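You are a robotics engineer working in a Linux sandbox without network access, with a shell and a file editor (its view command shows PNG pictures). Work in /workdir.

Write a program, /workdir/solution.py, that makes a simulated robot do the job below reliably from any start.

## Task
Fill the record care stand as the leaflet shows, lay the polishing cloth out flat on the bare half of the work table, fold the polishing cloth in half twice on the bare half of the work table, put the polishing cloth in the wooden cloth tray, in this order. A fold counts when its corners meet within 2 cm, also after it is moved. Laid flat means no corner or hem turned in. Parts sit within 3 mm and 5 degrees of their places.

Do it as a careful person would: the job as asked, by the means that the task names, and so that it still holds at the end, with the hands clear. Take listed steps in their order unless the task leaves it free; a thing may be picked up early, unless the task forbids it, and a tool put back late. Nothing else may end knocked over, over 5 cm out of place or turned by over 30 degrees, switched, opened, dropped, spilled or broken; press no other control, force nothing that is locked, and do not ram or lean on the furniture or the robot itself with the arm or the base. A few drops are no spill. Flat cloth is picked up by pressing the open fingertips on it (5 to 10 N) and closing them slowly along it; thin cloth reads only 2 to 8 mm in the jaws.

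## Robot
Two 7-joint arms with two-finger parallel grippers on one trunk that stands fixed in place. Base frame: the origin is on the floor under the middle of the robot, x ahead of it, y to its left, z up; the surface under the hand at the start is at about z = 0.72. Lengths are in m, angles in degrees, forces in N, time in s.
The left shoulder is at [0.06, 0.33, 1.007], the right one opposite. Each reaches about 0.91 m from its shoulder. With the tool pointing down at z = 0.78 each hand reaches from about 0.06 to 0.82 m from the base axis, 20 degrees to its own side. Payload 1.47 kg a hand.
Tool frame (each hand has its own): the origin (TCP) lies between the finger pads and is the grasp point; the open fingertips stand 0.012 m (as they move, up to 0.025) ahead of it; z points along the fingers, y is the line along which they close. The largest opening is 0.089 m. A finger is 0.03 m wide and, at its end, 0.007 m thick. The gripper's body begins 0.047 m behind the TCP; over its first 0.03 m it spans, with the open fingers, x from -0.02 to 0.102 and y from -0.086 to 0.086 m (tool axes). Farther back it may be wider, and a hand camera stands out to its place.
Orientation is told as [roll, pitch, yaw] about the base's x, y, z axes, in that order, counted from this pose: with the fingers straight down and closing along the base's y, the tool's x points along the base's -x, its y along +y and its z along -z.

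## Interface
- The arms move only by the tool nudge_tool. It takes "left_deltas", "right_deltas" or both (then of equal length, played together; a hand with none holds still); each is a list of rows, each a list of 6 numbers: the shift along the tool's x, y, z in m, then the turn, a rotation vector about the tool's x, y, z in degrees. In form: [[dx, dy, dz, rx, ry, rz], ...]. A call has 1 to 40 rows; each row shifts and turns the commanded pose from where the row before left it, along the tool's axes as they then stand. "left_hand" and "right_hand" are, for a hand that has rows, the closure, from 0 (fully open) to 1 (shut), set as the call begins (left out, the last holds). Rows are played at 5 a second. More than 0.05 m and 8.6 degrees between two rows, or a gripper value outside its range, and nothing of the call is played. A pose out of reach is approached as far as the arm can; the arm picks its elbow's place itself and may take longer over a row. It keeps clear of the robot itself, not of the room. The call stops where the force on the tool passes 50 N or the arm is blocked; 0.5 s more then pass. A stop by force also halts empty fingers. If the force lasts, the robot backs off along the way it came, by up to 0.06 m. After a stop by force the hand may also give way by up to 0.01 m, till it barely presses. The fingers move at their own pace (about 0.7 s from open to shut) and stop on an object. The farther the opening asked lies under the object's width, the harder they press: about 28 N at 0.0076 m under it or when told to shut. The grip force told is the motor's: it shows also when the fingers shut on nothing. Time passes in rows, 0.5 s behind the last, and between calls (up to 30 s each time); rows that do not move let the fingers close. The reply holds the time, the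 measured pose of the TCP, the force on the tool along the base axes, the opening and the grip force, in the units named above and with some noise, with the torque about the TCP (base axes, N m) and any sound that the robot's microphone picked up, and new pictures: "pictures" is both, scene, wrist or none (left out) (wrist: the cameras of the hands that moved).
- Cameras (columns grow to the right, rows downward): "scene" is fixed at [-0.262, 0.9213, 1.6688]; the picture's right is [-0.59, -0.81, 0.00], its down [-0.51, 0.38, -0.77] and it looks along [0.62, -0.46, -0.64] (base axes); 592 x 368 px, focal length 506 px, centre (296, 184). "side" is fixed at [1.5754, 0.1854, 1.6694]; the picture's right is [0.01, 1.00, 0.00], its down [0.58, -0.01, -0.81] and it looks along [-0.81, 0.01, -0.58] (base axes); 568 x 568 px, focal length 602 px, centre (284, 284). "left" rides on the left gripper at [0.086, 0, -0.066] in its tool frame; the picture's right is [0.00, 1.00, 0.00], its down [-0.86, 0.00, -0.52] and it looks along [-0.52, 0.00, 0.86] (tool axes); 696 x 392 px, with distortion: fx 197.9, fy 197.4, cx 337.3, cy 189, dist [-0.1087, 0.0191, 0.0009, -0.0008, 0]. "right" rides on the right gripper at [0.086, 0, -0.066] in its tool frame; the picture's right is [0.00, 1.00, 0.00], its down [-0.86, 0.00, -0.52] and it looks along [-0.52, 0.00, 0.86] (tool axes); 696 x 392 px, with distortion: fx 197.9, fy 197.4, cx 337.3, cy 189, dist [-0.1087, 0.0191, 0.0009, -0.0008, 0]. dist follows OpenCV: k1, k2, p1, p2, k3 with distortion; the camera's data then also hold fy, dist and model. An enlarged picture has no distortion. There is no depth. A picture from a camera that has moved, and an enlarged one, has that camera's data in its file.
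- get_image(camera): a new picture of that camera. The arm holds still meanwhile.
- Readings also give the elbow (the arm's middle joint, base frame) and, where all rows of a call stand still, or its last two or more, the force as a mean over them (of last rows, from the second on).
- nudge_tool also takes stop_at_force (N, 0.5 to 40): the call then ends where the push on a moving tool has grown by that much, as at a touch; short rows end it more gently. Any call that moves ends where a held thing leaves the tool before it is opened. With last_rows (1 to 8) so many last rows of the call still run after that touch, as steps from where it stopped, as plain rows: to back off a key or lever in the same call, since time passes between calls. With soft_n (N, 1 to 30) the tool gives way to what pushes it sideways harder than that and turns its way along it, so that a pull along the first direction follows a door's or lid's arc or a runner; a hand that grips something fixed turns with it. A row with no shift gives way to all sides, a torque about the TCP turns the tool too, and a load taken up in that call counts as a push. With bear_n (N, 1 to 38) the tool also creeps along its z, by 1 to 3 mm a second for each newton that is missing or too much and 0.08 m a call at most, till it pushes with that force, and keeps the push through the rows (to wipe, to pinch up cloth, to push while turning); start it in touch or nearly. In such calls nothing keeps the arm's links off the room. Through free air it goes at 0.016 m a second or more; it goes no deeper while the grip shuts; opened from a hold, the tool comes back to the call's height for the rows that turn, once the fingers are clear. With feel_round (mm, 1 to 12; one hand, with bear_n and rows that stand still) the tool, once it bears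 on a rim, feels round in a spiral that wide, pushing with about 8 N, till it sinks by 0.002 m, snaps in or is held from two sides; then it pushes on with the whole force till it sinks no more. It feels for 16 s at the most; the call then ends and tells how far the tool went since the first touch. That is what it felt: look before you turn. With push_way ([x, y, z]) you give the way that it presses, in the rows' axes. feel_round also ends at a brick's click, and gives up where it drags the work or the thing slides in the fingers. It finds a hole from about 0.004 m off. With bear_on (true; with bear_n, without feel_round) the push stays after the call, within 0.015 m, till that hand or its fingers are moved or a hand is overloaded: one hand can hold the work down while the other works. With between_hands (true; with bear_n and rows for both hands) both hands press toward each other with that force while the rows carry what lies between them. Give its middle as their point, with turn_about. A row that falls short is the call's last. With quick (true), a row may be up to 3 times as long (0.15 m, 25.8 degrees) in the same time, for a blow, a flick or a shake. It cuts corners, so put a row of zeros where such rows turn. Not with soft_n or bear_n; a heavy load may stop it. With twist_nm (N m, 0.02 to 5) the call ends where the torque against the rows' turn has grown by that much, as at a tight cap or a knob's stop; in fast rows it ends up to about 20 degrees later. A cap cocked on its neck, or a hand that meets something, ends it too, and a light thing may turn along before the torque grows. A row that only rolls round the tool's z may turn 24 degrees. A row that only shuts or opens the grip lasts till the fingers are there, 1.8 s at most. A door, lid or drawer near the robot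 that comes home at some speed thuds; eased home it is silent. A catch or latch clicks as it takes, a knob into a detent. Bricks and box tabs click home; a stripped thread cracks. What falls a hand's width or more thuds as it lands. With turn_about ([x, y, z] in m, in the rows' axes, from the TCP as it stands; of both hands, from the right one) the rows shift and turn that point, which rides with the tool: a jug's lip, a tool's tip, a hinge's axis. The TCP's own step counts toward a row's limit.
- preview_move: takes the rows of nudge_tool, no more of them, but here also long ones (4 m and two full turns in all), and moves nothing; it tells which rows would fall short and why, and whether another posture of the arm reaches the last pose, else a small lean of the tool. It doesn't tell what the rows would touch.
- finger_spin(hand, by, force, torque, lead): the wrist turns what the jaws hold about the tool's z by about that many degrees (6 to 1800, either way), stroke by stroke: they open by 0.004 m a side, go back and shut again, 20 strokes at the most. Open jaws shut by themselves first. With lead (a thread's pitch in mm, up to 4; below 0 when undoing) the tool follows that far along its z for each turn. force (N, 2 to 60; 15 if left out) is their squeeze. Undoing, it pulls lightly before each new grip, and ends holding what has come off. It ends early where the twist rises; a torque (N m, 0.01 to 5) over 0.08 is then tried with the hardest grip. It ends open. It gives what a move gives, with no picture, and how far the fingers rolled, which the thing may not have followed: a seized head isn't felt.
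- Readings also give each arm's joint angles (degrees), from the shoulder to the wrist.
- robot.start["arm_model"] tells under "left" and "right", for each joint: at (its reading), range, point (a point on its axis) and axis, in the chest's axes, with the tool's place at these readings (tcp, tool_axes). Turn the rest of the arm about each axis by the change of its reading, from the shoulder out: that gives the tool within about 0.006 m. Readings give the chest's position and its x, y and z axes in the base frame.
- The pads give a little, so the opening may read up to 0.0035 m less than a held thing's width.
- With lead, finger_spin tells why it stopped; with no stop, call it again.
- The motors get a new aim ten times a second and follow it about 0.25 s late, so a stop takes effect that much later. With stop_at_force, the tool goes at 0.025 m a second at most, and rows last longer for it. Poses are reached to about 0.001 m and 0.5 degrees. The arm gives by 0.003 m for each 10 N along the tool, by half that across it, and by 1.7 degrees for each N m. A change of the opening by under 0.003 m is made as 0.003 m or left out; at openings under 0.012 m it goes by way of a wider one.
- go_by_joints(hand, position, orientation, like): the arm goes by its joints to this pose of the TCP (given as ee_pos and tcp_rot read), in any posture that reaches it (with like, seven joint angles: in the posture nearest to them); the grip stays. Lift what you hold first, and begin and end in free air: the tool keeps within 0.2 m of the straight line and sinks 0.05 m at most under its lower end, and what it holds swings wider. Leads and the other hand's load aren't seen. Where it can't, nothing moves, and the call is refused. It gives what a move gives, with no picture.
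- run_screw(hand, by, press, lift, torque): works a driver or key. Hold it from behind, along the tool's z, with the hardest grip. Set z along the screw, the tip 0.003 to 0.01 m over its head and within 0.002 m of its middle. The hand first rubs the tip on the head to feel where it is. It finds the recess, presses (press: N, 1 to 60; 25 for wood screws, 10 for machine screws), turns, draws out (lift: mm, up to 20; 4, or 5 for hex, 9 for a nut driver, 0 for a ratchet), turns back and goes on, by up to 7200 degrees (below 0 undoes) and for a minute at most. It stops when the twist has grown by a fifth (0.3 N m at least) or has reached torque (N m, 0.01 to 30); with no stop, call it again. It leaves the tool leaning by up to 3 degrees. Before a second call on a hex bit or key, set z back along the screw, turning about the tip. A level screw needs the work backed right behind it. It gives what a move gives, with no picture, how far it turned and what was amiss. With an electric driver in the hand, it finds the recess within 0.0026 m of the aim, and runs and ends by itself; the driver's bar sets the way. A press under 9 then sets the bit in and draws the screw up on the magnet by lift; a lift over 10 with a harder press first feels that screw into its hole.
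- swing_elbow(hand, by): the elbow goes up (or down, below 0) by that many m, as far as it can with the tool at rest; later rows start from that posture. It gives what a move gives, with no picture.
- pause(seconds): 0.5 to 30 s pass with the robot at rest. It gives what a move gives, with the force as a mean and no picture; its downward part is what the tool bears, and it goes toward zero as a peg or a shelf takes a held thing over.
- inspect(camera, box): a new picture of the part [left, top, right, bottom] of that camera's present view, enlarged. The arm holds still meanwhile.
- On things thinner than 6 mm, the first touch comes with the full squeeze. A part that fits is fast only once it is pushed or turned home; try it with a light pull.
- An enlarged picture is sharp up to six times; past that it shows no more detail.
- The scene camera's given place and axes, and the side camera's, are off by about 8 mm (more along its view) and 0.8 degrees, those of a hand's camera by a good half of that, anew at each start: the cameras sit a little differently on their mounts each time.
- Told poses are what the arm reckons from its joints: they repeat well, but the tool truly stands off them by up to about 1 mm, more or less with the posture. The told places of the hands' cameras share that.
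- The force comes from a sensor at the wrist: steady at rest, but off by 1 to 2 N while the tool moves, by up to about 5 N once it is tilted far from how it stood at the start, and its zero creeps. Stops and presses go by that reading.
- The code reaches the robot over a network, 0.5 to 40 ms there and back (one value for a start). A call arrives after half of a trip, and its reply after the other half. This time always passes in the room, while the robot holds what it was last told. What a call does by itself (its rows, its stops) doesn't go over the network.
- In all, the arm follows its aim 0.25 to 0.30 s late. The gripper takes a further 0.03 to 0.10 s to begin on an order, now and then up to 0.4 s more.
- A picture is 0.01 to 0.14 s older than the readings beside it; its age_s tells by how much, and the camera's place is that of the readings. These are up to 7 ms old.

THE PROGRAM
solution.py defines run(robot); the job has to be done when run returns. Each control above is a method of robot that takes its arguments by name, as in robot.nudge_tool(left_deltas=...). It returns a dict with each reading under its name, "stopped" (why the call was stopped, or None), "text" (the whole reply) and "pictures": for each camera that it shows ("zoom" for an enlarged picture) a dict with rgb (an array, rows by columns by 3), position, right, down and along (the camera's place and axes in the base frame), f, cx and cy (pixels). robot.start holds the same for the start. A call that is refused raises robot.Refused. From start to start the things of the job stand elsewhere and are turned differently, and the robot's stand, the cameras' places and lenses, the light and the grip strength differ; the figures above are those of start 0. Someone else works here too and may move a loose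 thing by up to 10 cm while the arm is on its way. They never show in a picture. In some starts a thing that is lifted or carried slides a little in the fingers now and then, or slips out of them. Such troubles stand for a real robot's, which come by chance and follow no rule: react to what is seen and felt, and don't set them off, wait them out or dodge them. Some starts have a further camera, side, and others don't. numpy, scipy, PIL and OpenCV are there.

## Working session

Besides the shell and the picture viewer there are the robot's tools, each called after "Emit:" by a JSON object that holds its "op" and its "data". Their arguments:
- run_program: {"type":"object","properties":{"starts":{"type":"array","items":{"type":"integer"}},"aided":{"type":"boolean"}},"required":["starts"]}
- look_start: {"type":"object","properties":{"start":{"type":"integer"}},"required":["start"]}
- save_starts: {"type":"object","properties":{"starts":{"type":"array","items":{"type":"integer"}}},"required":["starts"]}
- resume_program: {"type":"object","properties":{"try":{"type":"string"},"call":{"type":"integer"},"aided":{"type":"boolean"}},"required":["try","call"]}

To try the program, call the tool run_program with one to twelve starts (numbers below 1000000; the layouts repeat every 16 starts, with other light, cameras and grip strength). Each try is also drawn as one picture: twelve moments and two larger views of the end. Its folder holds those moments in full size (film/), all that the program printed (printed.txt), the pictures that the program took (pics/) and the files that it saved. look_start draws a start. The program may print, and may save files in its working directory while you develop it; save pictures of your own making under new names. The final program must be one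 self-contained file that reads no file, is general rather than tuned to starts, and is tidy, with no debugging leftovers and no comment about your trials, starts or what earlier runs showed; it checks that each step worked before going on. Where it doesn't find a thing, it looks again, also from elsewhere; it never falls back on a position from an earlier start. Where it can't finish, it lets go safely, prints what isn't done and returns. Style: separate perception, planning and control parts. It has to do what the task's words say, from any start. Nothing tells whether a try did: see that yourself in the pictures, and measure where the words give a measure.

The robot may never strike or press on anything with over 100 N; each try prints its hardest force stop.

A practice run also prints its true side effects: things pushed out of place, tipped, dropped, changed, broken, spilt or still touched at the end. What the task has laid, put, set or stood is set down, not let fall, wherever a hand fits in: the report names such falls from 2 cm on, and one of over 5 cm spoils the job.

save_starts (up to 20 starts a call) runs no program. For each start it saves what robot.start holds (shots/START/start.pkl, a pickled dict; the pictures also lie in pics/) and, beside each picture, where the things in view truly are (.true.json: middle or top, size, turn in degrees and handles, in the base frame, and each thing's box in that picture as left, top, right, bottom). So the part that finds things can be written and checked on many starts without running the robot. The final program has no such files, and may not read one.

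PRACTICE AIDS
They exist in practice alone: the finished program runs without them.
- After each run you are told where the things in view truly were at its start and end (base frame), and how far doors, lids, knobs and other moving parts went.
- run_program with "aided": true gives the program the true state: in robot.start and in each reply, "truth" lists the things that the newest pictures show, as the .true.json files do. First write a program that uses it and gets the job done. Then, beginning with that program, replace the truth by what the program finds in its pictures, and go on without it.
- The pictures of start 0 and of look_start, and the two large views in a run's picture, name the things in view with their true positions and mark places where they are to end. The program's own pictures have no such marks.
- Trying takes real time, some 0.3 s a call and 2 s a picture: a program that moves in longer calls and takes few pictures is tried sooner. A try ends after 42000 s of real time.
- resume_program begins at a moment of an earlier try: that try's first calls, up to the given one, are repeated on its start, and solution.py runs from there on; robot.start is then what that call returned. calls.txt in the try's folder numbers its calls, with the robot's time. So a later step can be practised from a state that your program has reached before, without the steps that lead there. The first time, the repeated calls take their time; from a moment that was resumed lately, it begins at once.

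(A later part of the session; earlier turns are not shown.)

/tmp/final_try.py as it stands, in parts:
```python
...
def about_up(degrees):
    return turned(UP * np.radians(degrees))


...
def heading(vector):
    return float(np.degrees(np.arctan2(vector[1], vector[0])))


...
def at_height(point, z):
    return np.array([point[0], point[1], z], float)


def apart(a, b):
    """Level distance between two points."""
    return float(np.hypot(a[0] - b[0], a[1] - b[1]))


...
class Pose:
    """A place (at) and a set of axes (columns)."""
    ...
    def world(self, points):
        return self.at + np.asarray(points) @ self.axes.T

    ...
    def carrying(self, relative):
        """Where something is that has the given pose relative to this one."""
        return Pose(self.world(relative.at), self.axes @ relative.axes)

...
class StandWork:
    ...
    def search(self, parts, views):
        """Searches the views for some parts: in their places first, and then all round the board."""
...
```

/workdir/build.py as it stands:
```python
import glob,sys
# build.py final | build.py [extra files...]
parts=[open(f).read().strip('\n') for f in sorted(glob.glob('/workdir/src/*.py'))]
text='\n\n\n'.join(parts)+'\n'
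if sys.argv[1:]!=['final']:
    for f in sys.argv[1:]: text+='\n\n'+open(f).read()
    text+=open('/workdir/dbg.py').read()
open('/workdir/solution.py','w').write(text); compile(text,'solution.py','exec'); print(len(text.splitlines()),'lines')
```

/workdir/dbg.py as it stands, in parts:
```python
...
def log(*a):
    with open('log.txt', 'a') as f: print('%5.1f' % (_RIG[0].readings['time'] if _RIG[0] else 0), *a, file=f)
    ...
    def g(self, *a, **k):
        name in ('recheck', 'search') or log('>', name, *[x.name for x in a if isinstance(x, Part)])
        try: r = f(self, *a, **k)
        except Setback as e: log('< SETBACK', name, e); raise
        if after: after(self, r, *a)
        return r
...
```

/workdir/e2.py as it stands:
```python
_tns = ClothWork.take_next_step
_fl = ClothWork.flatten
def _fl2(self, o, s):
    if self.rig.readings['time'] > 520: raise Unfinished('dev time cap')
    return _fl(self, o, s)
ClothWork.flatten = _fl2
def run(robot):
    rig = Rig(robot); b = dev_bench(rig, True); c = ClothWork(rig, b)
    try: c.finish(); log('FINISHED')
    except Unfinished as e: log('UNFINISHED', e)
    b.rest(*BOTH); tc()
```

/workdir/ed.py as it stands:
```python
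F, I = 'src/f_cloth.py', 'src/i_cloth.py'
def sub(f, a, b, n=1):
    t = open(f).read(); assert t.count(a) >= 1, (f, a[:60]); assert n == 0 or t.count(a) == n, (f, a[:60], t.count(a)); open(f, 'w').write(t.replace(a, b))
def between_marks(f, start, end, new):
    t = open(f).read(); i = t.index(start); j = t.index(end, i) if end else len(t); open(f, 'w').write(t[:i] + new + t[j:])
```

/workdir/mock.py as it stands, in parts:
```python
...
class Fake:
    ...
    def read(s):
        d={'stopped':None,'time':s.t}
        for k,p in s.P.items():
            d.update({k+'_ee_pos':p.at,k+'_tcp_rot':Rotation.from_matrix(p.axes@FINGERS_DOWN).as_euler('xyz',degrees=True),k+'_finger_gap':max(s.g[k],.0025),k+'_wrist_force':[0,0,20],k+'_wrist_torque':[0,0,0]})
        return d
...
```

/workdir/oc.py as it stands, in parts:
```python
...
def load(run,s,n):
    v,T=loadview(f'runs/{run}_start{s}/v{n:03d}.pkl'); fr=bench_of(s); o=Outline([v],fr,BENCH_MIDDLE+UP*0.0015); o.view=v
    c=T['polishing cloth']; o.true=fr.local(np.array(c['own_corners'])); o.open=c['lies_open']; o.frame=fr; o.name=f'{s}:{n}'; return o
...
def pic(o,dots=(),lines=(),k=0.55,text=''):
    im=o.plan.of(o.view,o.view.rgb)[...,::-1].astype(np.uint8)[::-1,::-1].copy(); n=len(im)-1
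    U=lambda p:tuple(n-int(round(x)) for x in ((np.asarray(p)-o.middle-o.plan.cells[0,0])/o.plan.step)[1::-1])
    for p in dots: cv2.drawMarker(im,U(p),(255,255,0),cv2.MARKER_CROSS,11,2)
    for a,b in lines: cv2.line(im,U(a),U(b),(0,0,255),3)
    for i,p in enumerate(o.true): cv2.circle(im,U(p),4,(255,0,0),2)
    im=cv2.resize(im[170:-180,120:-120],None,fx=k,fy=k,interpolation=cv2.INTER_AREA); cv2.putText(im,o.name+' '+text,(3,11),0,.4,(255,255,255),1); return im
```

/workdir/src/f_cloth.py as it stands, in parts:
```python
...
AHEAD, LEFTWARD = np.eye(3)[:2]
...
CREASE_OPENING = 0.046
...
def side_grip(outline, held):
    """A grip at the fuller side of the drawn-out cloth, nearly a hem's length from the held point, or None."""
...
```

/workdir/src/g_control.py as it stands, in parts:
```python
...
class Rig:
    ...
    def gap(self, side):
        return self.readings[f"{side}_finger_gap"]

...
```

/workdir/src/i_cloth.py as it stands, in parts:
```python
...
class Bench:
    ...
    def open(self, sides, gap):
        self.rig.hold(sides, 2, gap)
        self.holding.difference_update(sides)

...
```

```bash
cd /workdir && cat al.py pick.py sq.py fl.py oc.py | head -80; python sq.py 083; python sq.py 085 | cut -c1-400
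```

```text
import glob,cv2,numpy as np,sys
# al.py RUN scale cols [pattern] -> all s*.png of the run
run,k,cols=sys.argv[1],float(sys.argv[2]),int(sys.argv[3]); pat=sys.argv[4:] or ['']; ims=[]
for d in sorted(glob.glob(f'runs/{run}_start*'),key=lambda d:int(d.split('start')[1])):
  for f in sorted(glob.glob(d+'/s[0-9]*.png')):
    if not any(p in f.split('/')[-1] for p in pat): continue
    i=cv2.imread(f); i=cv2.resize(i,(int(461*k),int((351 if 'state' in f or 'kite' in f else 300)*k)),interpolation=cv2.INTER_AREA)
    i=np.vstack([i,np.zeros((int(351*k)-len(i),i.shape[1],3),np.uint8)]); cv2.putText(i,d.split('start')[1]+f.split('/')[-1][:-4],(3,12),0,.4,(255,255,255),1); ims.append(i)
ims+=[0*ims[0]]*(-len(ims)%cols)
cv2.imwrite('v/a.png',np.vstack([np.hstack(ims[i:i+cols]) for i in range(0,len(ims),cols)]))
import glob,cv2,numpy as np,sys
# pick.py RUN scale cols start:call ... -> v/a.png
run,k,cols=sys.argv[1],float(sys.argv[2]),int(sys.argv[3]); ims=[]
for a in sys.argv[4:]:
    s,cs=a.split(':')
    for c in cs.split(','):
        for f in sorted(glob.glob(f'runs/{run}_start{s}/s{c}_*.png')):
            i=cv2.imread(f); i=cv2.resize(i,(int(461*k),int(351*k)),interpolation=cv2.INTER_AREA); cv2.putText(i,s+f.split('/')[-1][:-4],(3,12),0,.4,(255,255,255),1); ims.append(i)
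ims+=[0*ims[0]]*(-len(ims)%cols)
cv2.imwrite('v/a.png',np.vstack([np.hstack(ims[i:i+cols]) for i in range(0,len(ims),cols)]))
import sys,glob,re
# sq.py RUN -> one line per run: sequence of steps with true open fraction
for d in sorted(glob.glob('runs/'+sys.argv[1]+'*')):
    L=open(d+'/log.txt').read().split('\n'); out=[]; on=False; n=0; seen=False
    for l in L:
        m=re.search(r' #(\d+)',l)
        if m: n=int(m.group(1))
        if 'NOTE' in l: seen=True; f='f0'
        if 'SEEN' in l: on=True; seen=True; f=re.search(r'SEEN (f\d)',l).group(1)
        if not on: continue
        if 'TRUE' in l and seen:
            seen=False; o=float(re.search(r'open ([\d.]+)',l).group(1)); out.append('[%d:%d%s]'%(n,round(o*100),'' if f=='f0' else ' '+f+' m'+re.search(r'MEET (\d+)',l).group(1)))
        m=re.search(r' > (\w+)',l)
        if m: out.append({'draw_out':'out','spread_by':'spr','lay_by_near_hem':'NEAR','lay_by_far_hem':'FAR','comb_near_hem':'comb','press_corner':'prs','pull_in':'pull','fold_first':'F1','fold_second':'F2'}.get(m.group(1),m.group(1)))
        if 'SETBACK' in l: out.append('!'+('nothing' if "don't hold" in l else 'slip' if 'left the tool' in l else 'short' if 'short' in l else l.split(None,4)[-1][:28]))
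        if 'done real' in l: out.append(l.split('done')[1])
    print(d[5:],' '.join(out))
import sys,glob,re
# fl.py RUN pattern n -> the n log lines before each setback matching pattern
def short(l):
    l=re.sub(r"\[\s*([-\d.]+)\s+([-\d.]+)\s+([-\d.]+)\s*\] \[\s*([-\d.]+)\s+([-\d.]+)\s+([-\d.]+)\s*\]",lambda m:'(%.0f,%.0f,%.0f|%.0f)'%(float(m[1]),float(m[2]),float(m[3])-720,float(m[6])),l)
    l=re.sub(r"F\[\s*([-\d.]+)\s+([-\d.]+)\s+([-\d.]+)\s*\]",lambda m:'F%.0f,%.0f,%.0f'%tuple(float(x) for x in m.groups()),l)
    return l.replace('nudge ','n').replace("_hand'",'').replace("'bear_n'",'b').replace("'",'').replace('gap ','')[:int(sys.argv[4]) if len(sys.argv)>4 else 150]
for d in sorted(glob.glob('runs/'+sys.argv[1]+'*')):
    L=open(d+'/log.txt').read().split('\n'); last=-9
    for i,l in enumerate(L):
        if re.search(sys.argv[2],l) and i-last>2:
            last=i; print('--',d[14:],l[:50]); [print('   ',short(x)) for x in L[i-int(sys.argv[3]):i] if 'GAPS' not in x]
# offline outlines: states(run) -> list of (start, call, kind, Outline, true corners, open)
from lib import *
def bench_of(s):
    d=pickle.load(open('cache/bench%d.pkl'%s,'rb')); return Pose(d[2],d[3])
def load(run,s,n):
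    v,T=loadview(f'runs/{run}_start{s}/v{n:03d}.pkl'); fr=bench_of(s); o=Outline([v],fr,BENCH_MIDDLE+UP*0.0015); o.view=v
    c=T['polishing cloth']; o.true=fr.local(np.array(c['own_corners'])); o.open=c['lies_open']; o.frame=fr; o.name=f'{s}:{n}'; return o
def listing(run,kind):
    import re
    return [(int(re.search(r'start(\d+)',f).group(1)),int(re.search(r'/s(\d+)_',f).group(1))) for f in sorted(glob.glob(f'runs/{run}_start*/s*_{kind}.png'))]
def pic(o,dots=(),lines=(),k=0.55,text=''):
    im=o.plan.of(o.view,o.view.rgb)[...,::-1].astype(np.uint8)[::-1,::-1].copy(); n=len(im)-1
    U=lambda p:tuple(n-int(round(x)) for x in ((np.asarray(p)-o.middle-o.plan.cells[0,0])/o.plan.step)[1::-1])
    for p in dots: cv2.drawMarker(im,U(p),(255,255,0),cv2.MARKER_CROSS,11,2)
    for a,b in lines: cv2.line(im,U(a),U(b),(0,0,255),3)
    for i,p in enumerate(o.true): cv2.circle(im,U(p),4,(255,0,0),2)
    im=cv2.resize(im[170:-180,120:-120],None,fx=k,fy=k,interpolation=cv2.INTER_AREA); cv2.putText(im,o.name+' '+text,(3,11),0,.4,(255,255,255),1); return im
083_start1 [18:21] out [34:40] spr !nothing [51:24] out [69:25] spr [89:31] [94:31] out [114:36] spr [132:49] spr [150:48] spr [168:36] [173:37] out [194:35] spr [212:41] spr !short [219:43]  real 4937
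083_start13 [18:21] out [34:42] spr [50:53] spr !slip [59:52] out [79:39] spr [97:48] spr [114:54] spr [130:35] [135:38] out [155:31] spr [174:63] [179:63] NEAR [210:98] pull [220:98]  real 4338
083_start18 [18:21] out [35:40] spr [53:47] spr !nothing [71:46] out [88:30] spr [104:57] spr [123:71] spr [139:60] [144:64] out [165:37] spr [181:38] spr [197:64] spr [214:45] [219:48]  real 4961
083_start25 [18:21] out [35:36] spr [53:57] [58:57] NEAR [89:96] pull [99:96] smooth [120:100] F1 [140:51 f1 m317] shift [149:51 f1 m313] F2 [180:30 f2 m107] pull [190:31] out [211:23]  real 3919
083_start29 [18:21] out [34:37] spr [52:72] [57:72] NEAR [88:98] F1 [107:52 f1 m317] shift [116:50 f1 m314] F2 [146:31 f2 m115] pull [156:31] out [174:31] spr [190:68] spr !stopped in row 22 (left hand [206:34]  real 4021
083_start3 [18:21] out [37:34] spr [56:84] [61:85] NEAR [93:100] F1 [114:52 f1 m316] shift [123:52 f1 m314] F2 [153:27 f2 m23] out [175:21]  real 3416
083_start30 [18:21] out [35:42] spr [53:79] [58:80] NEAR [90:99] F1 [109:50 f1 m318] shift [118:49 f1 m316] F2 [148:27 f2 m26] out [169:18]  real 3316
083_start32 [18:21] out [35:34] spr [51:70] [56:70] NEAR [88:97] pull [97:95] smooth [117:100] F1 [136:50 f1 m312] shift [145:51 f1 m309] F2 [179:26 f2 m11] shift [189:26 f2 m11] put_away [206:26 f2 m11]  real 3698
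085_start1 [17:21] out [35:32] spr [53:31] [57:31] out [75:27] [83:24] loosen out !the fingertips don't bear on !the fingertips don't bear on [99:24] out [120:32] spr [137:23] [141:23] out [161:28] spr [179:64] [183:65] NEAR [213:97] smooth [232:99] F1 [250:50 f1 m314] shift [258:50 f1 m312] F2 !the layers don't rise to one [306:44 f1 m293]  real 7119
085_start13 [17:21] out [35:42] spr [53:46] spr [68:70] spr [86:61] [90:66] NEAR [121:99] smooth [141:100] F1 [161:52 f1 m318] shift [169:51 f1 m315] F2 [204:26 f2 m13] shift [213:26 f2 m14] put_away [229:26 f2 m13]  real 5523
085_start18 [17:21] out [35:42] spr !slip [54:42] out !slip [78:20] out !nothing [101:22] [107:22] loosen out !the fingertips don't bear on !the fingertips don't bear on [123:23] out [143:43] spr [160:41] [164:43] out [185:28] spr [205:28] [209:29] out [230:38] spr [247:43] spr !nothing [263:46]  real 6102
085_start25 [17:21] out [38:41] spr [55:81] [59:82] NEAR [91:100] smooth [111:99] F1 [129:52 f1 m319] shift [137:51 f1 m318] F2 [169:26 f2 m19] shift [178:26 f2 m19] put_away [194:26 f2 m11]  real 4302
085_start27 [17:21] out [35:46] spr [52:44] [56:45] out [77:27] [85:23] loosen out [109:24] out [128:35] spr [145:58] [149:59] NEAR [179:99] F1 [198:51 f1 m315] shift [206:51 f1 m314] F2 [238:27 f2 m21] press_crease !the fingertips don't bear on [252:27 f2 m21] loosen out !the fingertips don't bear on !the fingertips don't bear on [269:27]  real 6465
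085_start29 [17:21] out [36:51] spr [53:63] spr [68:71] spr [86:54] [90:56] out [110:31] spr [128:47] spr !nothing [142:49] out [160:33] spr [177:49] spr !nothing [195:41] out [216:28] [224:20] loosen out !the fingertips don't bear on !the fingertips don't bear on [240:20] [246:20] loosen out [267:19]  real 6903
085_start3 [17:21] out !slip [40:23] out [60:25] [68:23] loosen out !the fingertips don't bear on !the fingertips don't bear on [84:23] [90:23] loosen out !the fingertips don't bear on !the fingertips don't bear on [106:23] out !the cloth is out of reach [116:23] out [137:32] spr [156:29] [160:30] out [178:38] spr [195:30] [199:34] out !the cloth is out of reach [209:34] out [229:33] spr [250:46] 
085_start30 [17:21] out [37:45] spr [54:45] [58:46] out [78:35] spr [95:52] spr [110:61] spr [125:40] [129:41] out [150:34] spr [169:42] [173:44] out [194:40] spr [214:57] spr [230:62] spr [247:48] [251:51] out !nothing [273:22]  real 7230
085_start32 [17:21] out !the cloth is out of reach [27:21] out !the cloth is out of reach [37:21] out [55:39] spr [72:43] spr [87:76] spr [105:70] [109:70] NEAR [139:100] F1 [159:51 f1 m316] shift [167:51 f1 m315] F2 [198:26 f2 m13] shift [207:26 f2 m13] put_away [223:26 f2 m14]  real 5016
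085_start4 [17:21] out [36:41] spr [53:45] spr [71:37] [75:42] out [93:42] spr [110:41] [114:44] out [134:34] spr [154:49] spr !nothing [170:50] out [191:28] spr [208:35] [212:38] out [233:36] spr [253:34] [257:35]  real 6938
085_start5 [17:21] out [37:19] [45:30] loosen out !the fingertips don't bear on !the fingertips don't bear on [61:30] out [82:37] spr [100:53] spr [117:31] [121:34] out !the cloth is out of reach [131:34] out [151:34] spr [171:35] [175:36] out [196:39] spr [213:51] spr !slip [227:54] out [245:35] spr [263:34] [267:36]  real 7221
085_start7 [17:21] out [38:32] spr !nothing [55:32] out !nothing [78:32] out [96:40] spr [115:53] spr !slip [131:28] [137:28] loosen out [159:25] out !the cloth is out of reach [169:25] out [188:41] spr [208:61] spr [226:61] [230:62] out !nothing [255:23] out !the cloth is out of reach [265:23] out [284:37] spr [304:56] spr [320:64] spr !nothing [333:67]  real 7414
```

```bash
cd /workdir && python pick.py 083 0.52 6 25:018,035,053 29:018,034,052 3:018,037,056 30:018,035,053 32:018,035,051 13:018,034,050 18:018,035,053 1:018,034,051
```

```text
(no output)
```

View /workdir/v/a.png

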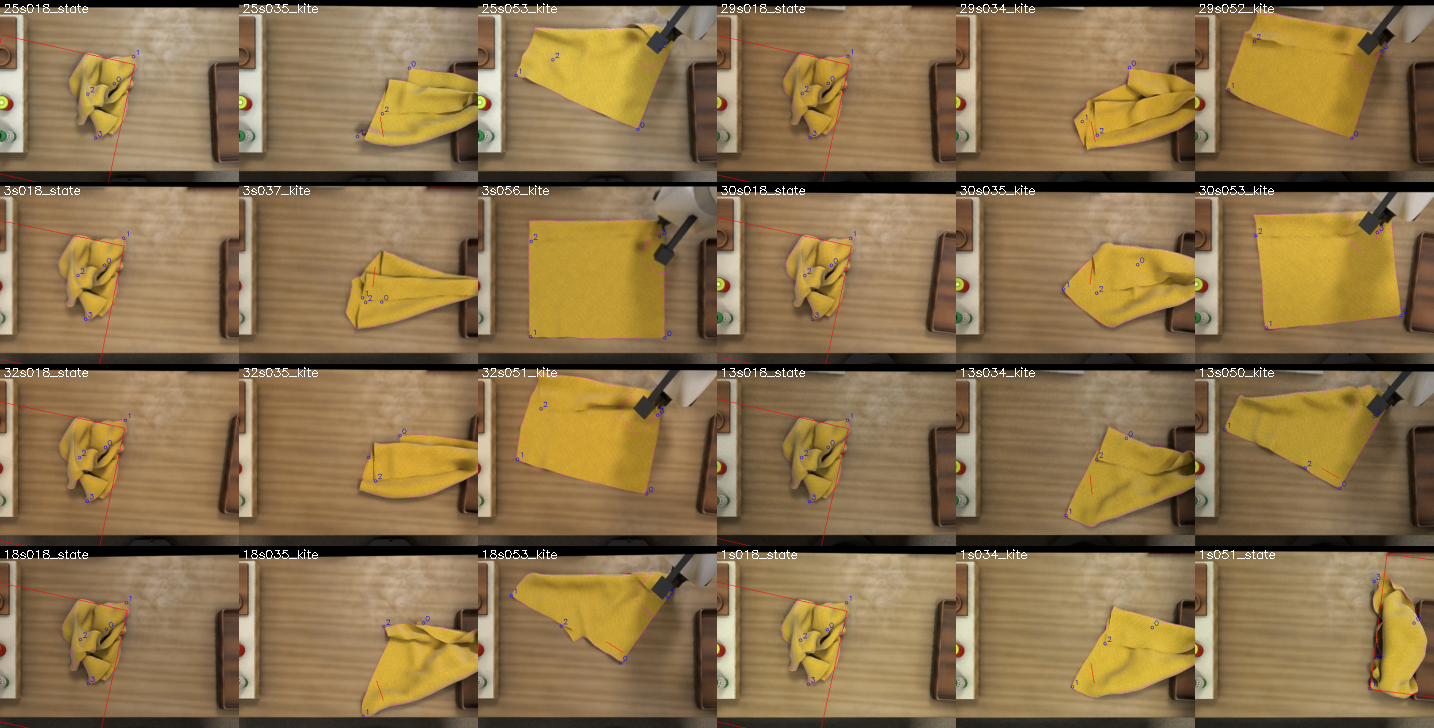

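```bash
cd /workdir && python pick.py 085 0.6 5 1:035 13:035 18:035 25:038 27:035 29:036 30:037 32:055 4:036 7:038 13:053,068,086 29:053,068,086 32:072,087,105 30:054 && cp v/a.png v/b.png
```

```text
(no output)
```

View /workdir/v/b.png

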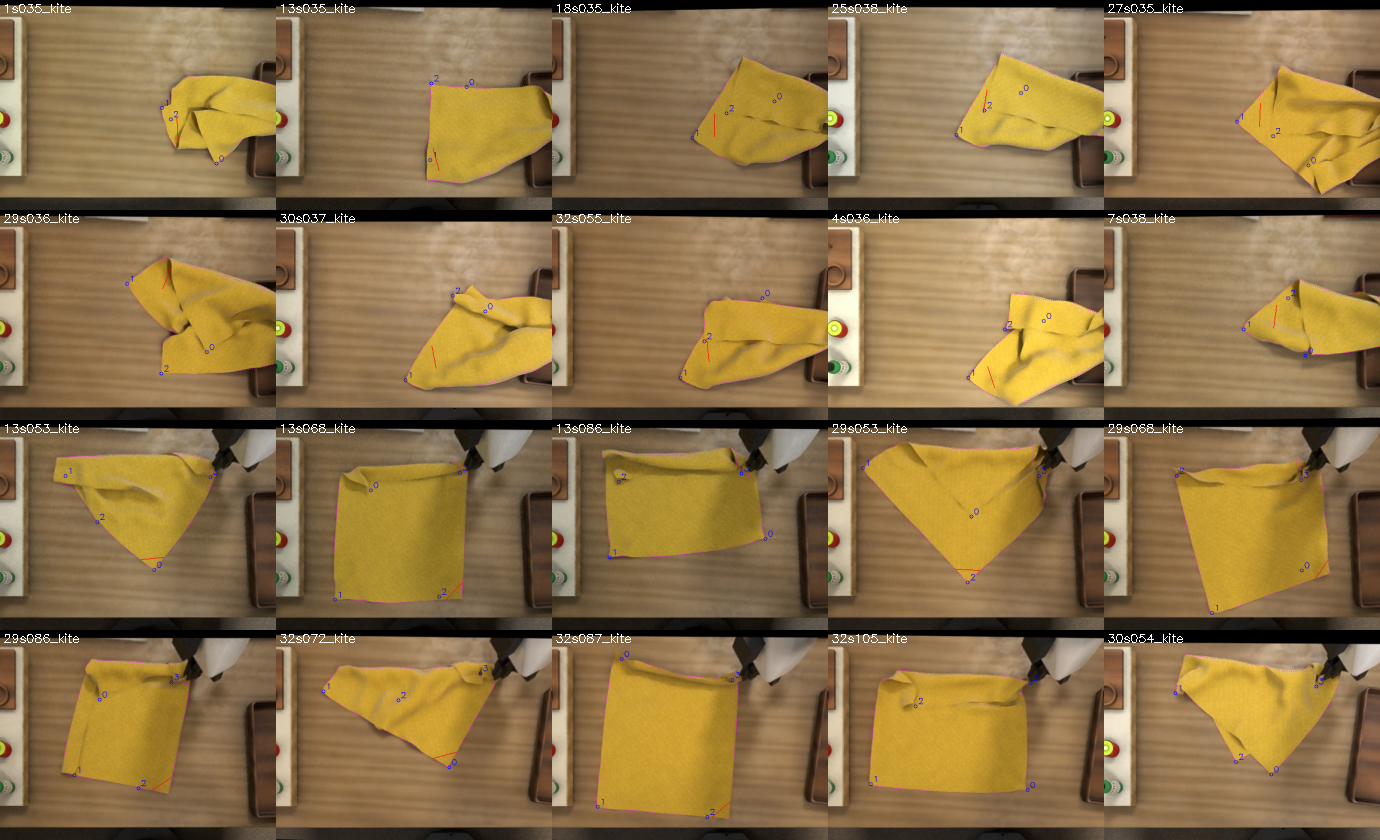

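```bash
cd /workdir && python - <<'E'
import glob,re,collections
import numpy as np
# gap readings: left shut on nothing (bring_camera) vs holding
free=[];hold=[]
for f in glob.glob('runs/08[35]_start*/log.txt'):
    L=open(f).read().split('\n')
    for i,l in enumerate(L[:-1]):
        m=re.search(r" l \[.*?\] \[.*?\] gap ([-\d.]+) g(\d+)",l)
        if m and "'left_hand': 1.0" in l and 'bear_n' not in l and 'look' in L[i+1]: free.append((float(m[1]),int(m[2])))
print('free',sorted(collections.Counter(g for g,_ in free).items()), collections.Counter(g for _,g in free))
E
python fl.py 083 "SETBACK.*don't hold" 5 130; python fl.py 085 "SETBACK.*don't hold" 3 150
```

```text
free [(0.0, 463)] Counter({22: 167, 23: 130, 21: 54, 20: 32, 18: 30, 19: 20, 17: 17, 16: 13})
-- 1  91.0 < SETBACK spread_by the fingers don't hold t
     84.0 #42 n3 {left: 1.0, b: 7} l (575,1,26|100) 1.2 g2 F-0,1,7 
     85.3 #43 n4  l (573,2,46|100) 1.2 g2 F-0,0,0 
     88.8 #44 n15  l (573,177,353|90) 1.2 g1 F-0,0,-0 r (572,-94,355|-38) 2.0 g5 F0,0,0 
     91.0 #45 n6 {stop_at_force: 2.5} l (571,212,355|90) 0.4 g0 F0,0,0 r (570,-129,355|-38) 2.0 g5 F0,0,-0 
-- 18 123.6 < SETBACK spread_by the fingers don't hold t
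    118.9 #60 n3 {b: 7} l (582,45,62|147) 45.6 g0 F-4,2,11 
    120.0 #61 n3 {left: 0.57, b: 7} l (582,45,64|147) 37.6 g0 F-3,2,9 
    121.2 #62 n3 {left: 0.66, b: 7} l (582,46,66|147) 29.6 g0 F-2,2,8 
    122.4 #63 n3 {left: 0.75, b: 7} l (582,45,66|147) 21.6 g0 F-2,3,8 
    123.6 #64 n3 {left: 1.0, b: 7} l (582,46,67|147) 0.0 g22 F-2,2,8 
-- 18 174.7 < SETBACK draw_out the fingers don't hold th
    172.3 #91 n3 {b: 10} r (502,142,28|-149) 30.8 g1 F-2,-2,10 
    173.5 #92 n3 {right: 0.75, b: 10} r (503,142,29|-149) 21.2 g2 F-1,-2,10 
    174.7 #93 n3 {right: 1.0, b: 10} r (504,141,28|-149) 0.0 g23 F1,-2,9 
-- 18 503.1 < SETBACK spread_by the fingers don't hold t
    499.1 #255 n4  l (555,93,105|-4) 1.2 g28 F1,0,-0 r (722,-78,104|120) 1.6 g28 F-0,1,-0 
    503.1 #256 n17  l (521,200,354|90) 0.8 g28 F1,-0,-1 r (521,-34,354|120) 1.6 g28 F0,1,-0 
-- 29 269.9 < SETBACK spread_by the fingers don't hold t
    262.8 #133 n3 {b: 10} l (458,73,26|148) 29.9 g0 F-1,1,10 
    263.9 #134 n3 {left: 0.75, b: 10} l (458,72,27|148) 18.9 g2 F0,1,11 
    269.9 #135 n3 {left: 1.0, b: 10} l (459,73,26|148) 0.3 g1 F1,2,9 
-- 29 375.2 < SETBACK spread_by the fingers don't hold t
    371.2 #187 n4  l (449,35,104|-4) 1.2 g20 F0,-0,0 r (618,-110,104|120) 1.5 g28 F0,-0,0 
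    375.2 #188 n17  l (418,150,355|90) 0.9 g18 F-1,-8,-0 r (418,-60,356|120) 1.5 g28 F1,8,0 
-- 30 533.2 < SETBACK draw_out the fingers don't hold th
    528.3 #263 n3 {right: 1.0, b: 10} r (404,304,28|145) 1.1 g26 F1,2,9 
    529.8 #264 n4  r (402,300,44|144) 1.1 g26 F0,-0,-0 
    533.2 #265 n14  r (453,255,422|145) 0.8 g27 F0,1,-2 
-- 4 332.1 < SETBACK spread_by the fingers don't hold t
    324.9 #161 n3 {b: 10} l (552,46,26|1) 30.3 g0 F-2,1,10 
    326.1 #162 n3 {left: 0.75, b: 10} l (553,45,27|1) 20.7 g1 F-0,-1,10 
    332.1 #163 n3 {left: 1.0, b: 10} l (553,45,26|1) 0.0 g1 F-1,0,10 
-- 7  81.5 < SETBACK spread_by the fingers don't hold t
     78.8 #46 n3 {left: 0.66, b: 10} l (655,16,25|82) 29.9 g1 F0,-1,10 
     79.9 #47 n3 {left: 0.75, b: 10} l (655,16,26|82) 22.4 g2 F-1,-0,10 
     81.5 #48 n3 {left: 1.0, b: 10} l (656,16,25|82) 0.0 g23 F0,0,10 
-- 7 125.4 < SETBACK draw_out the fingers don't hold th
    123.2 #68 n3 {b: 10} r (612,53,26|107) 30.4 g0 F-1,-2,10 
    124.3 #69 n3 {right: 0.75, b: 10} r (613,54,26|107) 20.9 g0 F-0,-1,9 
    125.4 #70 n3 {right: 1.0, b: 10} r (612,54,26|107) 0.9 g1 F-0,-0,9 
-- 7 457.1 < SETBACK draw_out the fingers don't hold th
    452.4 #245 n3 {right: 1.0, b: 10} r (534,148,26|150) 1.1 g28 F-0,1,10 
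    453.8 #246 n4  r (532,147,43|150) 1.1 g28 F-0,-0,0 
    457.1 #247 n14  r (601,136,422|148) 0.9 g27 F0,-0,0 
-- 7 614.9 < SETBACK spread_by the fingers don't hold t
    612.3 #324 n2 {b: 10} l (541,89,26|163) 29.9 g0 F-2,1,6 
    613.8 #325 n3 {left: 0.75, b: 10} l (542,88,26|163) 22.4 g1 F-3,2,10 
    614.9 #326 n3 {left: 1.0, b: 10} l (542,88,25|163) 0.9 g28 F-0,1,9 
```

```bash
cd /workdir && python - <<'E'
import glob,re,collections
n=0;weak=[]
for f in sorted(glob.glob('runs/0[4-8][0-9]_start*/log.txt')):
    L=open(f).read().split('\n')
    for i,l in enumerate(L[:-3]):
        for s in ('left','right'):
            if "'%s_hand': 1.0"%s in l and 'bear_n' in l:
                m=re.search(r" %s \[.*?\] \[.*?\] gap ([-\d.]+) g(\d+)"%s[0],l)
                if not m: continue
                n+=1
                if int(m[2])<12:
                    seq=[]
                    for x in L[i:i+9]:
                        k=re.search(r" %s \[.*?\] \[.*?\] gap ([-\d.]+) g(\d+)"%s[0],x)
                        if k: seq.append(('*' if '%s_hand'%s in x else '')+k[1]+'/'+k[2])
                        if 'STOP' in x: seq.append('STOP')
                    prev=re.search(r" %s \[.*?\] \[.*?\] gap ([-\d.]+) g(\d+)"%s[0],L[i-1])
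                    weak.append((f[5:16],s[0],'dt %.1f'%(float(l.split()[0])-float(L[i-1].split()[0])),prev and prev[1],' '.join(seq[:6])))
print(n,len(weak))
for w in weak[-45:]: print(*w)
E
```

```text
510 335
085_start3/ r dt 1.1 20.8 *2.6/3 1.6/28 1.6/28 1.6/28 1.6/28
085_start3/ r dt 1.1 19.5 *2.6/8 2.6/8 2.6/8 2.6/8 2.6/8
085_start3/ l dt 1.2 19.2 *3.8/10 2.9/8 2.9/7 2.9/7 2.9/6 STOP
085_start3/ r dt 1.7 19.5 *1.9/6 1.9/6 1.9/6 1.9/7 1.9/7
085_start3/ l dt 1.1 19.2 *3.2/9 2.9/6 2.9/6 2.9/6 2.9/7 STOP
085_start3/ l dt 1.1 20.5 *1.6/4 1.6/4 1.6/4 0.0/0 STOP 0.0/0
085_start3/ r dt 1.1 20.5 *2.6/4 1.9/2 0.0/22 STOP 0.0/23 *40.0/0
085_start30 l dt 1.2 20.3 *2.1/1 1.1/27 1.1/27 1.1/28 1.1/26 1.1/27
085_start30 l dt 1.2 20.3 *2.5/3 1.5/27 1.5/27 1.5/27 1.5/26 STOP
085_start30 l dt 1.2 20.7 *2.5/3 2.5/2 2.5/3 2.5/3 1.5/27 STOP
085_start30 l dt 6.0 20.3 *1.5/4 1.5/4 1.5/4 1.1/3 1.1/3 1.1/3
085_start30 r dt 1.8 20.3 *4.4/5 2.1/27 2.1/26 2.1/27 2.1/27
085_start30 l dt 1.2 20.7 *2.1/4 2.1/4 2.1/4 2.1/4 2.1/4 STOP
085_start30 l dt 1.2 21.3 *2.1/6 2.1/5 2.1/6 2.5/5 2.5/7 STOP
085_start30 l dt 1.3 19.6 *2.9/10 2.1/8 2.1/8 2.1/8 2.1/8 STOP
085_start32 l dt 1.7 20.7 *2.7/6 2.1/2 2.1/2 2.1/2 2.1/3 2.1/3
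085_start32 l dt 1.1 20.7 *3.6/6 2.1/27 2.1/27 2.1/27 2.1/26 STOP
085_start32 l dt 1.7 19.5 *2.4/9 2.1/9 2.1/8 2.1/9 *30.0/0 30.0/0
085_start32 r dt 1.7 20.1 *3.3/4 2.1/27 2.1/27 2.1/27
085_start32 l dt 1.7 20.7 *3.3/4 2.1/27 2.1/27 2.1/27 *18.0/0 18.0/0
085_start32 r dt 1.7 19.2 *2.1/11 2.1/11 2.1/10 2.1/10 *18.0/0 18.0/0
085_start4/ r dt 1.8 20.7 *3.3/5 1.5/28 1.5/28 1.5/28 1.5/28
085_start4/ l dt 1.2 19.6 *3.0/6 1.9/5 1.9/4 1.9/4 1.9/5 1.9/5
085_start4/ l dt 1.2 20.4 *3.3/6 3.3/6 3.3/6 1.9/28 1.9/28 STOP
085_start4/ l dt 1.2 20.4 *2.2/5 2.2/4 2.2/4 2.2/3 2.2/4 STOP
085_start4/ r dt 1.2 20.0 *1.9/10 1.9/10 1.9/10 1.9/10 1.9/10
085_start4/ l dt 5.9 19.2 *2.2/8 2.2/8 2.2/8 2.2/8 2.2/8 2.2/8
085_start4/ l dt 6.0 20.7 *0.0/1 0.0/0 *40.0/0 40.0/0 40.0/0 *0.0/23
085_start4/ r dt 1.2 21.1 *3.7/6 2.2/3 2.2/3 1.9/28 1.9/28
085_start4/ l dt 1.2 20.4 *3.0/4 1.9/28 1.9/28 1.9/28 1.9/27 1.9/27
085_start5/ r dt 1.1 20.5 *1.9/8 1.9/7 1.9/7 1.9/7 1.9/8
085_start5/ l dt 1.1 20.5 *1.9/8 1.9/9 1.9/9 1.9/9 1.9/9 STOP
085_start5/ l dt 1.2 20.8 *3.1/8 3.1/8 3.1/8 3.1/9 3.1/8 STOP
085_start5/ r dt 6.0 21.7 *6.5/8 2.5/28 2.5/28 2.5/28 2.5/27
085_start5/ l dt 1.2 20.8 *2.8/7 2.8/5 2.8/6 2.8/5 2.8/6 STOP
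085_start5/ l dt 6.0 20.5 *1.5/5 0.0/0 STOP 0.0/0 *40.0/0 40.0/0
085_start5/ l dt 5.9 20.8 *2.5/8 2.5/8 2.5/8 2.5/8 2.5/8 STOP
085_start7/ r dt 1.1 20.9 *2.4/10 2.4/10 2.0/10 2.0/9 2.0/9
085_start7/ r dt 1.1 20.9 *0.9/1 0.4/0 *40.5/0 40.5/0 40.5/0 40.5/0
085_start7/ r dt 1.1 21.1 *2.0/8 2.0/9 2.0/8 2.0/9 2.0/8
085_start7/ l dt 1.2 21.1 *2.4/4 2.4/3 2.4/4 0.0/23 STOP 0.0/22
085_start7/ r dt 1.1 22.9 *4.8/4 1.5/28 1.5/28 1.5/28 1.5/28
085_start7/ l dt 1.7 21.1 *5.3/6 2.4/28 2.4/28 2.4/28 2.4/28 STOP
085_start7/ l dt 1.2 20.9 *2.0/11 2.0/11 2.0/11 2.0/11 2.0/11 STOP
085_start7/ l dt 5.9 20.9 *2.4/8 2.4/9 2.4/9 2.4/9 2.4/9 STOP
```

```bash
cd /workdir && python - <<'E'
import glob,re,collections
out=[];stay=collections.Counter()
for f in sorted(glob.glob('runs/0[0-8][0-9]_start*/log.txt')):
    L=open(f).read().split('\n')
    for s in ('left','right'):
        seq=[]
        for l in L:
            k=re.search(r" %s \[.*?\] \[.*?\] gap ([-\d.]+) g(\d+)"%s[0],l)
            if k:
                h=re.search(r"'%s_hand': ([\d.]+)"%s,l); seq.append((h and float(h[1]),float(k[1]),int(k[2]),'bear' in l,l.split()[0]))
        for i in range(1,len(seq)):
            a,b=seq[i-1],seq[i]
            if b[0]==1.0 and 0.5<a[1]<6 and a[2]<14: out.append((f[5:16],s[0],a[1:3],b[1:4],round(float(b[4])-float(a[4]),1)))
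            if a[0]==1.0 and a[3] and a[1]>0.5 and int(f[5:8])>=82:
                run=[a]
                for c in seq[i:]:
                    if c[0] is not None: break
                    run.append(c)
                strong=[j for j,c in enumerate(run) if c[2]>=15 and c[1]>0.5]
                lost=run[-1][1]<0.5
                stay[('strong@%d'%min(strong[0],3) if strong else 'weak', 'lost' if lost else 'kept')]+=1
for o in out[-25:]: print(*o)
print(sorted(stay.items()))
E
```

```text
016_start9/ l (5.5, 3) (2.0, 28, True) 1.5
016_start9/ r (2.3, 13) (2.3, 13, True) 1.5
[(('strong@0', 'kept'), 126), (('strong@1', 'kept'), 74), (('strong@2', 'kept'), 3), (('strong@3', 'kept'), 10), (('weak', 'kept'), 204), (('weak', 'lost'), 12)]
```

```bash
cd /workdir && python - <<'E'
import glob,re,collections
T=collections.defaultdict(lambda:[0,0,0])
for f in sorted(glob.glob('runs/0[0-8][0-9]_start*/log.txt')):
    L=open(f).read().split('\n')
    for s in ('left','right'):
        seq=[]
        for l in L:
            k=re.search(r" %s \[.*?\] \[.*?\] gap ([-\d.]+) g(\d+)"%s[0],l)
            if k:
                h=re.search(r"'%s_hand': ([\d.]+)"%s,l); b=re.search(r"'bear_n': (\d+)",l); seq.append((h and float(h[1]),float(k[1]),int(k[2]),b and int(b[1]),float(l.split()[0])))
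        for i in range(2,len(seq)):
            p,a=seq[i-2],seq[i-1]
            if a[0]==1.0 and a[3] and a[1]>0.5 and p[1]>6:
                run=[a]
                for c in seq[i:]:
                    if c[0] is not None: break
                    run.append(c)
                if len(run)<2: continue
                strong=any(c[2]>=15 and c[1]>0.5 for c in run[:2]); lost=run[-1][1]<0.5
                for key in (('prev',int(p[1]//8*8)),('bear',a[3]),('start',f.split('start')[1].split('/')[0] if int(f[5:8])>=82 else 'x'),('side',s),('dt',min(round((a[4]-p[4])*2)/2,3))):
                    T[key][0]+=1; T[key][1]+=strong; T[key][2]+=lost
for k in sorted(T,key=lambda k:(k[0],str(k[1]))): print(k,T[k],end=' | ')
E
grep -h "left_hand': 1.0.*bear_n" -A1 runs/085_start13/log.txt | head -4 | cut -c1-220
```

```text
('bear', 10) [399, 179, 11] | ('bear', 15) [10, 4, 0] | ('bear', 20) [8, 8, 0] | ('bear', 3) [9, 4, 0] | ('bear', 4) [1, 1, 0] | ('bear', 5) [7, 7, 0] | ('bear', 6) [15, 9, 0] | ('bear', 7) [69, 26, 1] | ('bear', 8) [6, 5, 0] | ('bear', 9) [2, 2, 0] | ('dt', 1.0) [294, 129, 9] | ('dt', 1.5) [95, 63, 0] | ('dt', 2.0) [48, 28, 1] | ('dt', 2.5) [2, 2, 0] | ('dt', 3) [87, 23, 2] | ('prev', 16) [466, 221, 12] | ('prev', 24) [5, 2, 0] | ('prev', 32) [4, 3, 0] | ('prev', 40) [7, 0, 0] | ('prev', 48) [8, 3, 0] | ('prev', 56) [1, 1, 0] | ('prev', 64) [17, 6, 0] | ('prev', 8) [8, 3, 0] | ('prev', 80) [10, 6, 0] | ('side', 'left') [265, 122, 5] | ('side', 'right') [261, 123, 7] | ('start', '1') [22, 10, 1] | ('start', '13') [21, 11, 1] | ('start', '18') [46, 21, 2] | ('start', '19') [26, 14, 0] | ('start', '25') [46, 22, 0] | ('start', '27') [42, 19, 0] | ('start', '29') [50, 25, 1] | ('start', '3') [19, 7, 3] | ('start', '30') [48, 18, 0] | ('start', '32') [45, 24, 1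] | ('start', '33') [26, 9, 0] | ('start', '4') [11, 5, 0] | ('start', '5') [11, 5, 1] | ('start', '7') [14, 8, 2] | ('start', 'x') [99, 47, 0] |  80.2 #44 nudge 3 {'left_hand': 1.0, 'bear_n': 10} l [397.3  -1.3 747. ] [  0.    0.6 105.2] gap 3.9 g18 F[-2.3  0.2 11.9] 
 81.5 #45 nudge 4  l [396.    1.2 766.2] [  0.3   0.3 105.2] gap 3.7 g24 F[0.2 0.1 0. ] 
--
109.5 #59 nudge 3 {'left_hand': 1.0, 'bear_n': 10} l [441.5  13.3 745.5] [-0.1 -0.5  5.9] gap 2.1 g9 F[ 0.6 -0.2  8.8] 
```

```bash
cd /workdir && cp -r src src_ctx12 && python - <<'E'
from ed import *
between_marks(F,'def side_grip','def next_grip','''def side_grip(outline, held):
    """A grip at the shoulder of the drawn-out cloth: far from the held point, and far aside from the line to the
    cloth's end, which is its diagonal. There it is near to a corner that shares a hem with the held one. Or None."""
    held = at_height(held, 0)
    length = heading(max(outline.points - held, key=np.linalg.norm))
    pads = [[x * (CREASE_OPENING / 2 + 0.004), y, 0] for x in (-1, 0, 1) for y in (0, 0.01)]
    places = itertools.product(np.arange(0.19, 0.281, 0.005), range(-45, 46))
    for distance, aside in sorted(places, key=lambda place: -150 * place[0] - abs(place[1])):
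        grip = Pose(held, about_up(length + aside - 90)).carrying(Pose(LEFTWARD * distance))
        if outline.gap(grip.world(pads)).max() < -0.007 and grip.at[0] > 0.04:
            return grip
    return None


''')
E
python build.py xp.py xq.py e2.py >/dev/null; cat > t.py <<'E'
from oc import *
import re
ims=[]
for run in ('083','085'):
  for d in sorted(glob.glob(f'runs/{run}_start*')):
    s=int(d.split('start')[1]); last='';n=0;k=0
    for l in open(d+'/log.txt'):
        m=re.search(r' #(\d+)',l)
        if m: n=int(m[1])
        m=re.search(r' > (\w+)',l)
        if m: last=m[1]
        if 'NOTE' in l and last=='draw_out':
            k+=1
            if (k==1)!=(sys.argv[1]=='1'): continue
            o=load(run,s,n); held=np.array([.15,-.31,0]); g=side_grip(o,held)
            ims.append(pic(o,[],[g.world([[-.023,0,0],[.023,0,0]])] if g else [],0.62,'%d'%(apart(g.at,held)*1000) if g else '')[:,100:])
print(len(ims)); ims=ims[:42]; c=7; ims+=[0*ims[0]]*(-len(ims)%c)
cv2.imwrite('v/a.png',np.vstack([np.hstack(ims[i:i+c]) for i in range(0,len(ims),c)]))
E
python t.py 1
```

```text
20
```

View /workdir/v/a.png

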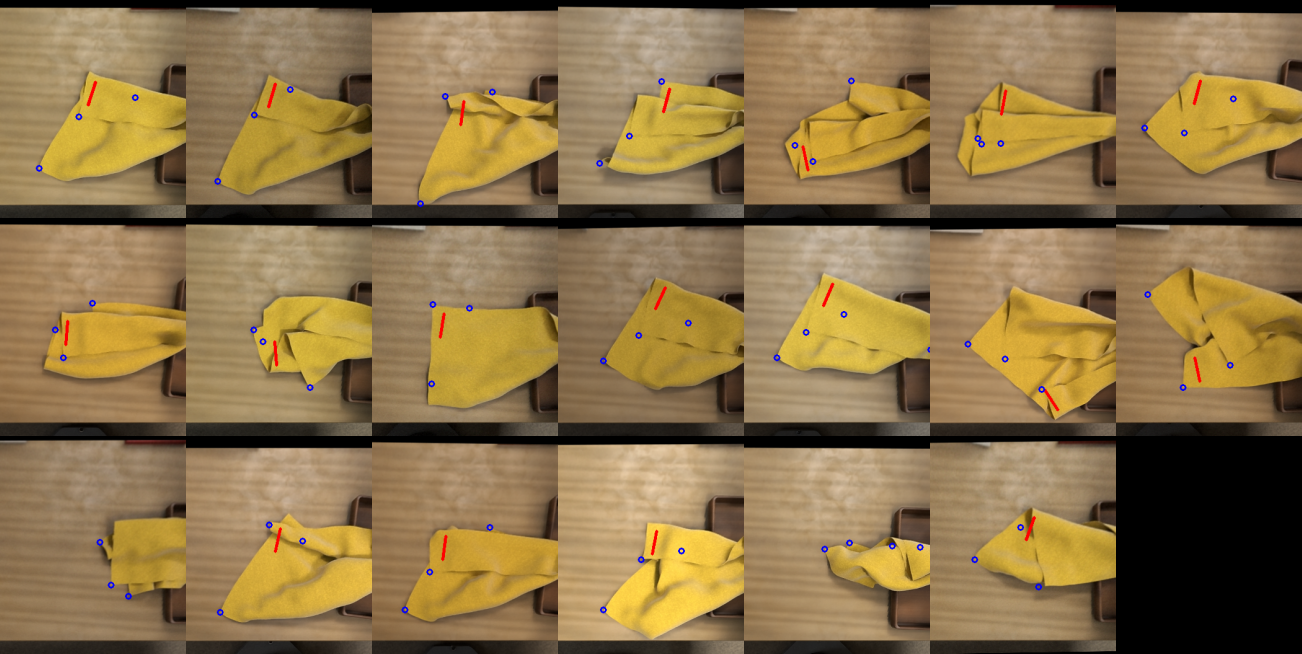

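```bash
cd /workdir && python t.py 2
```

```text
39
```

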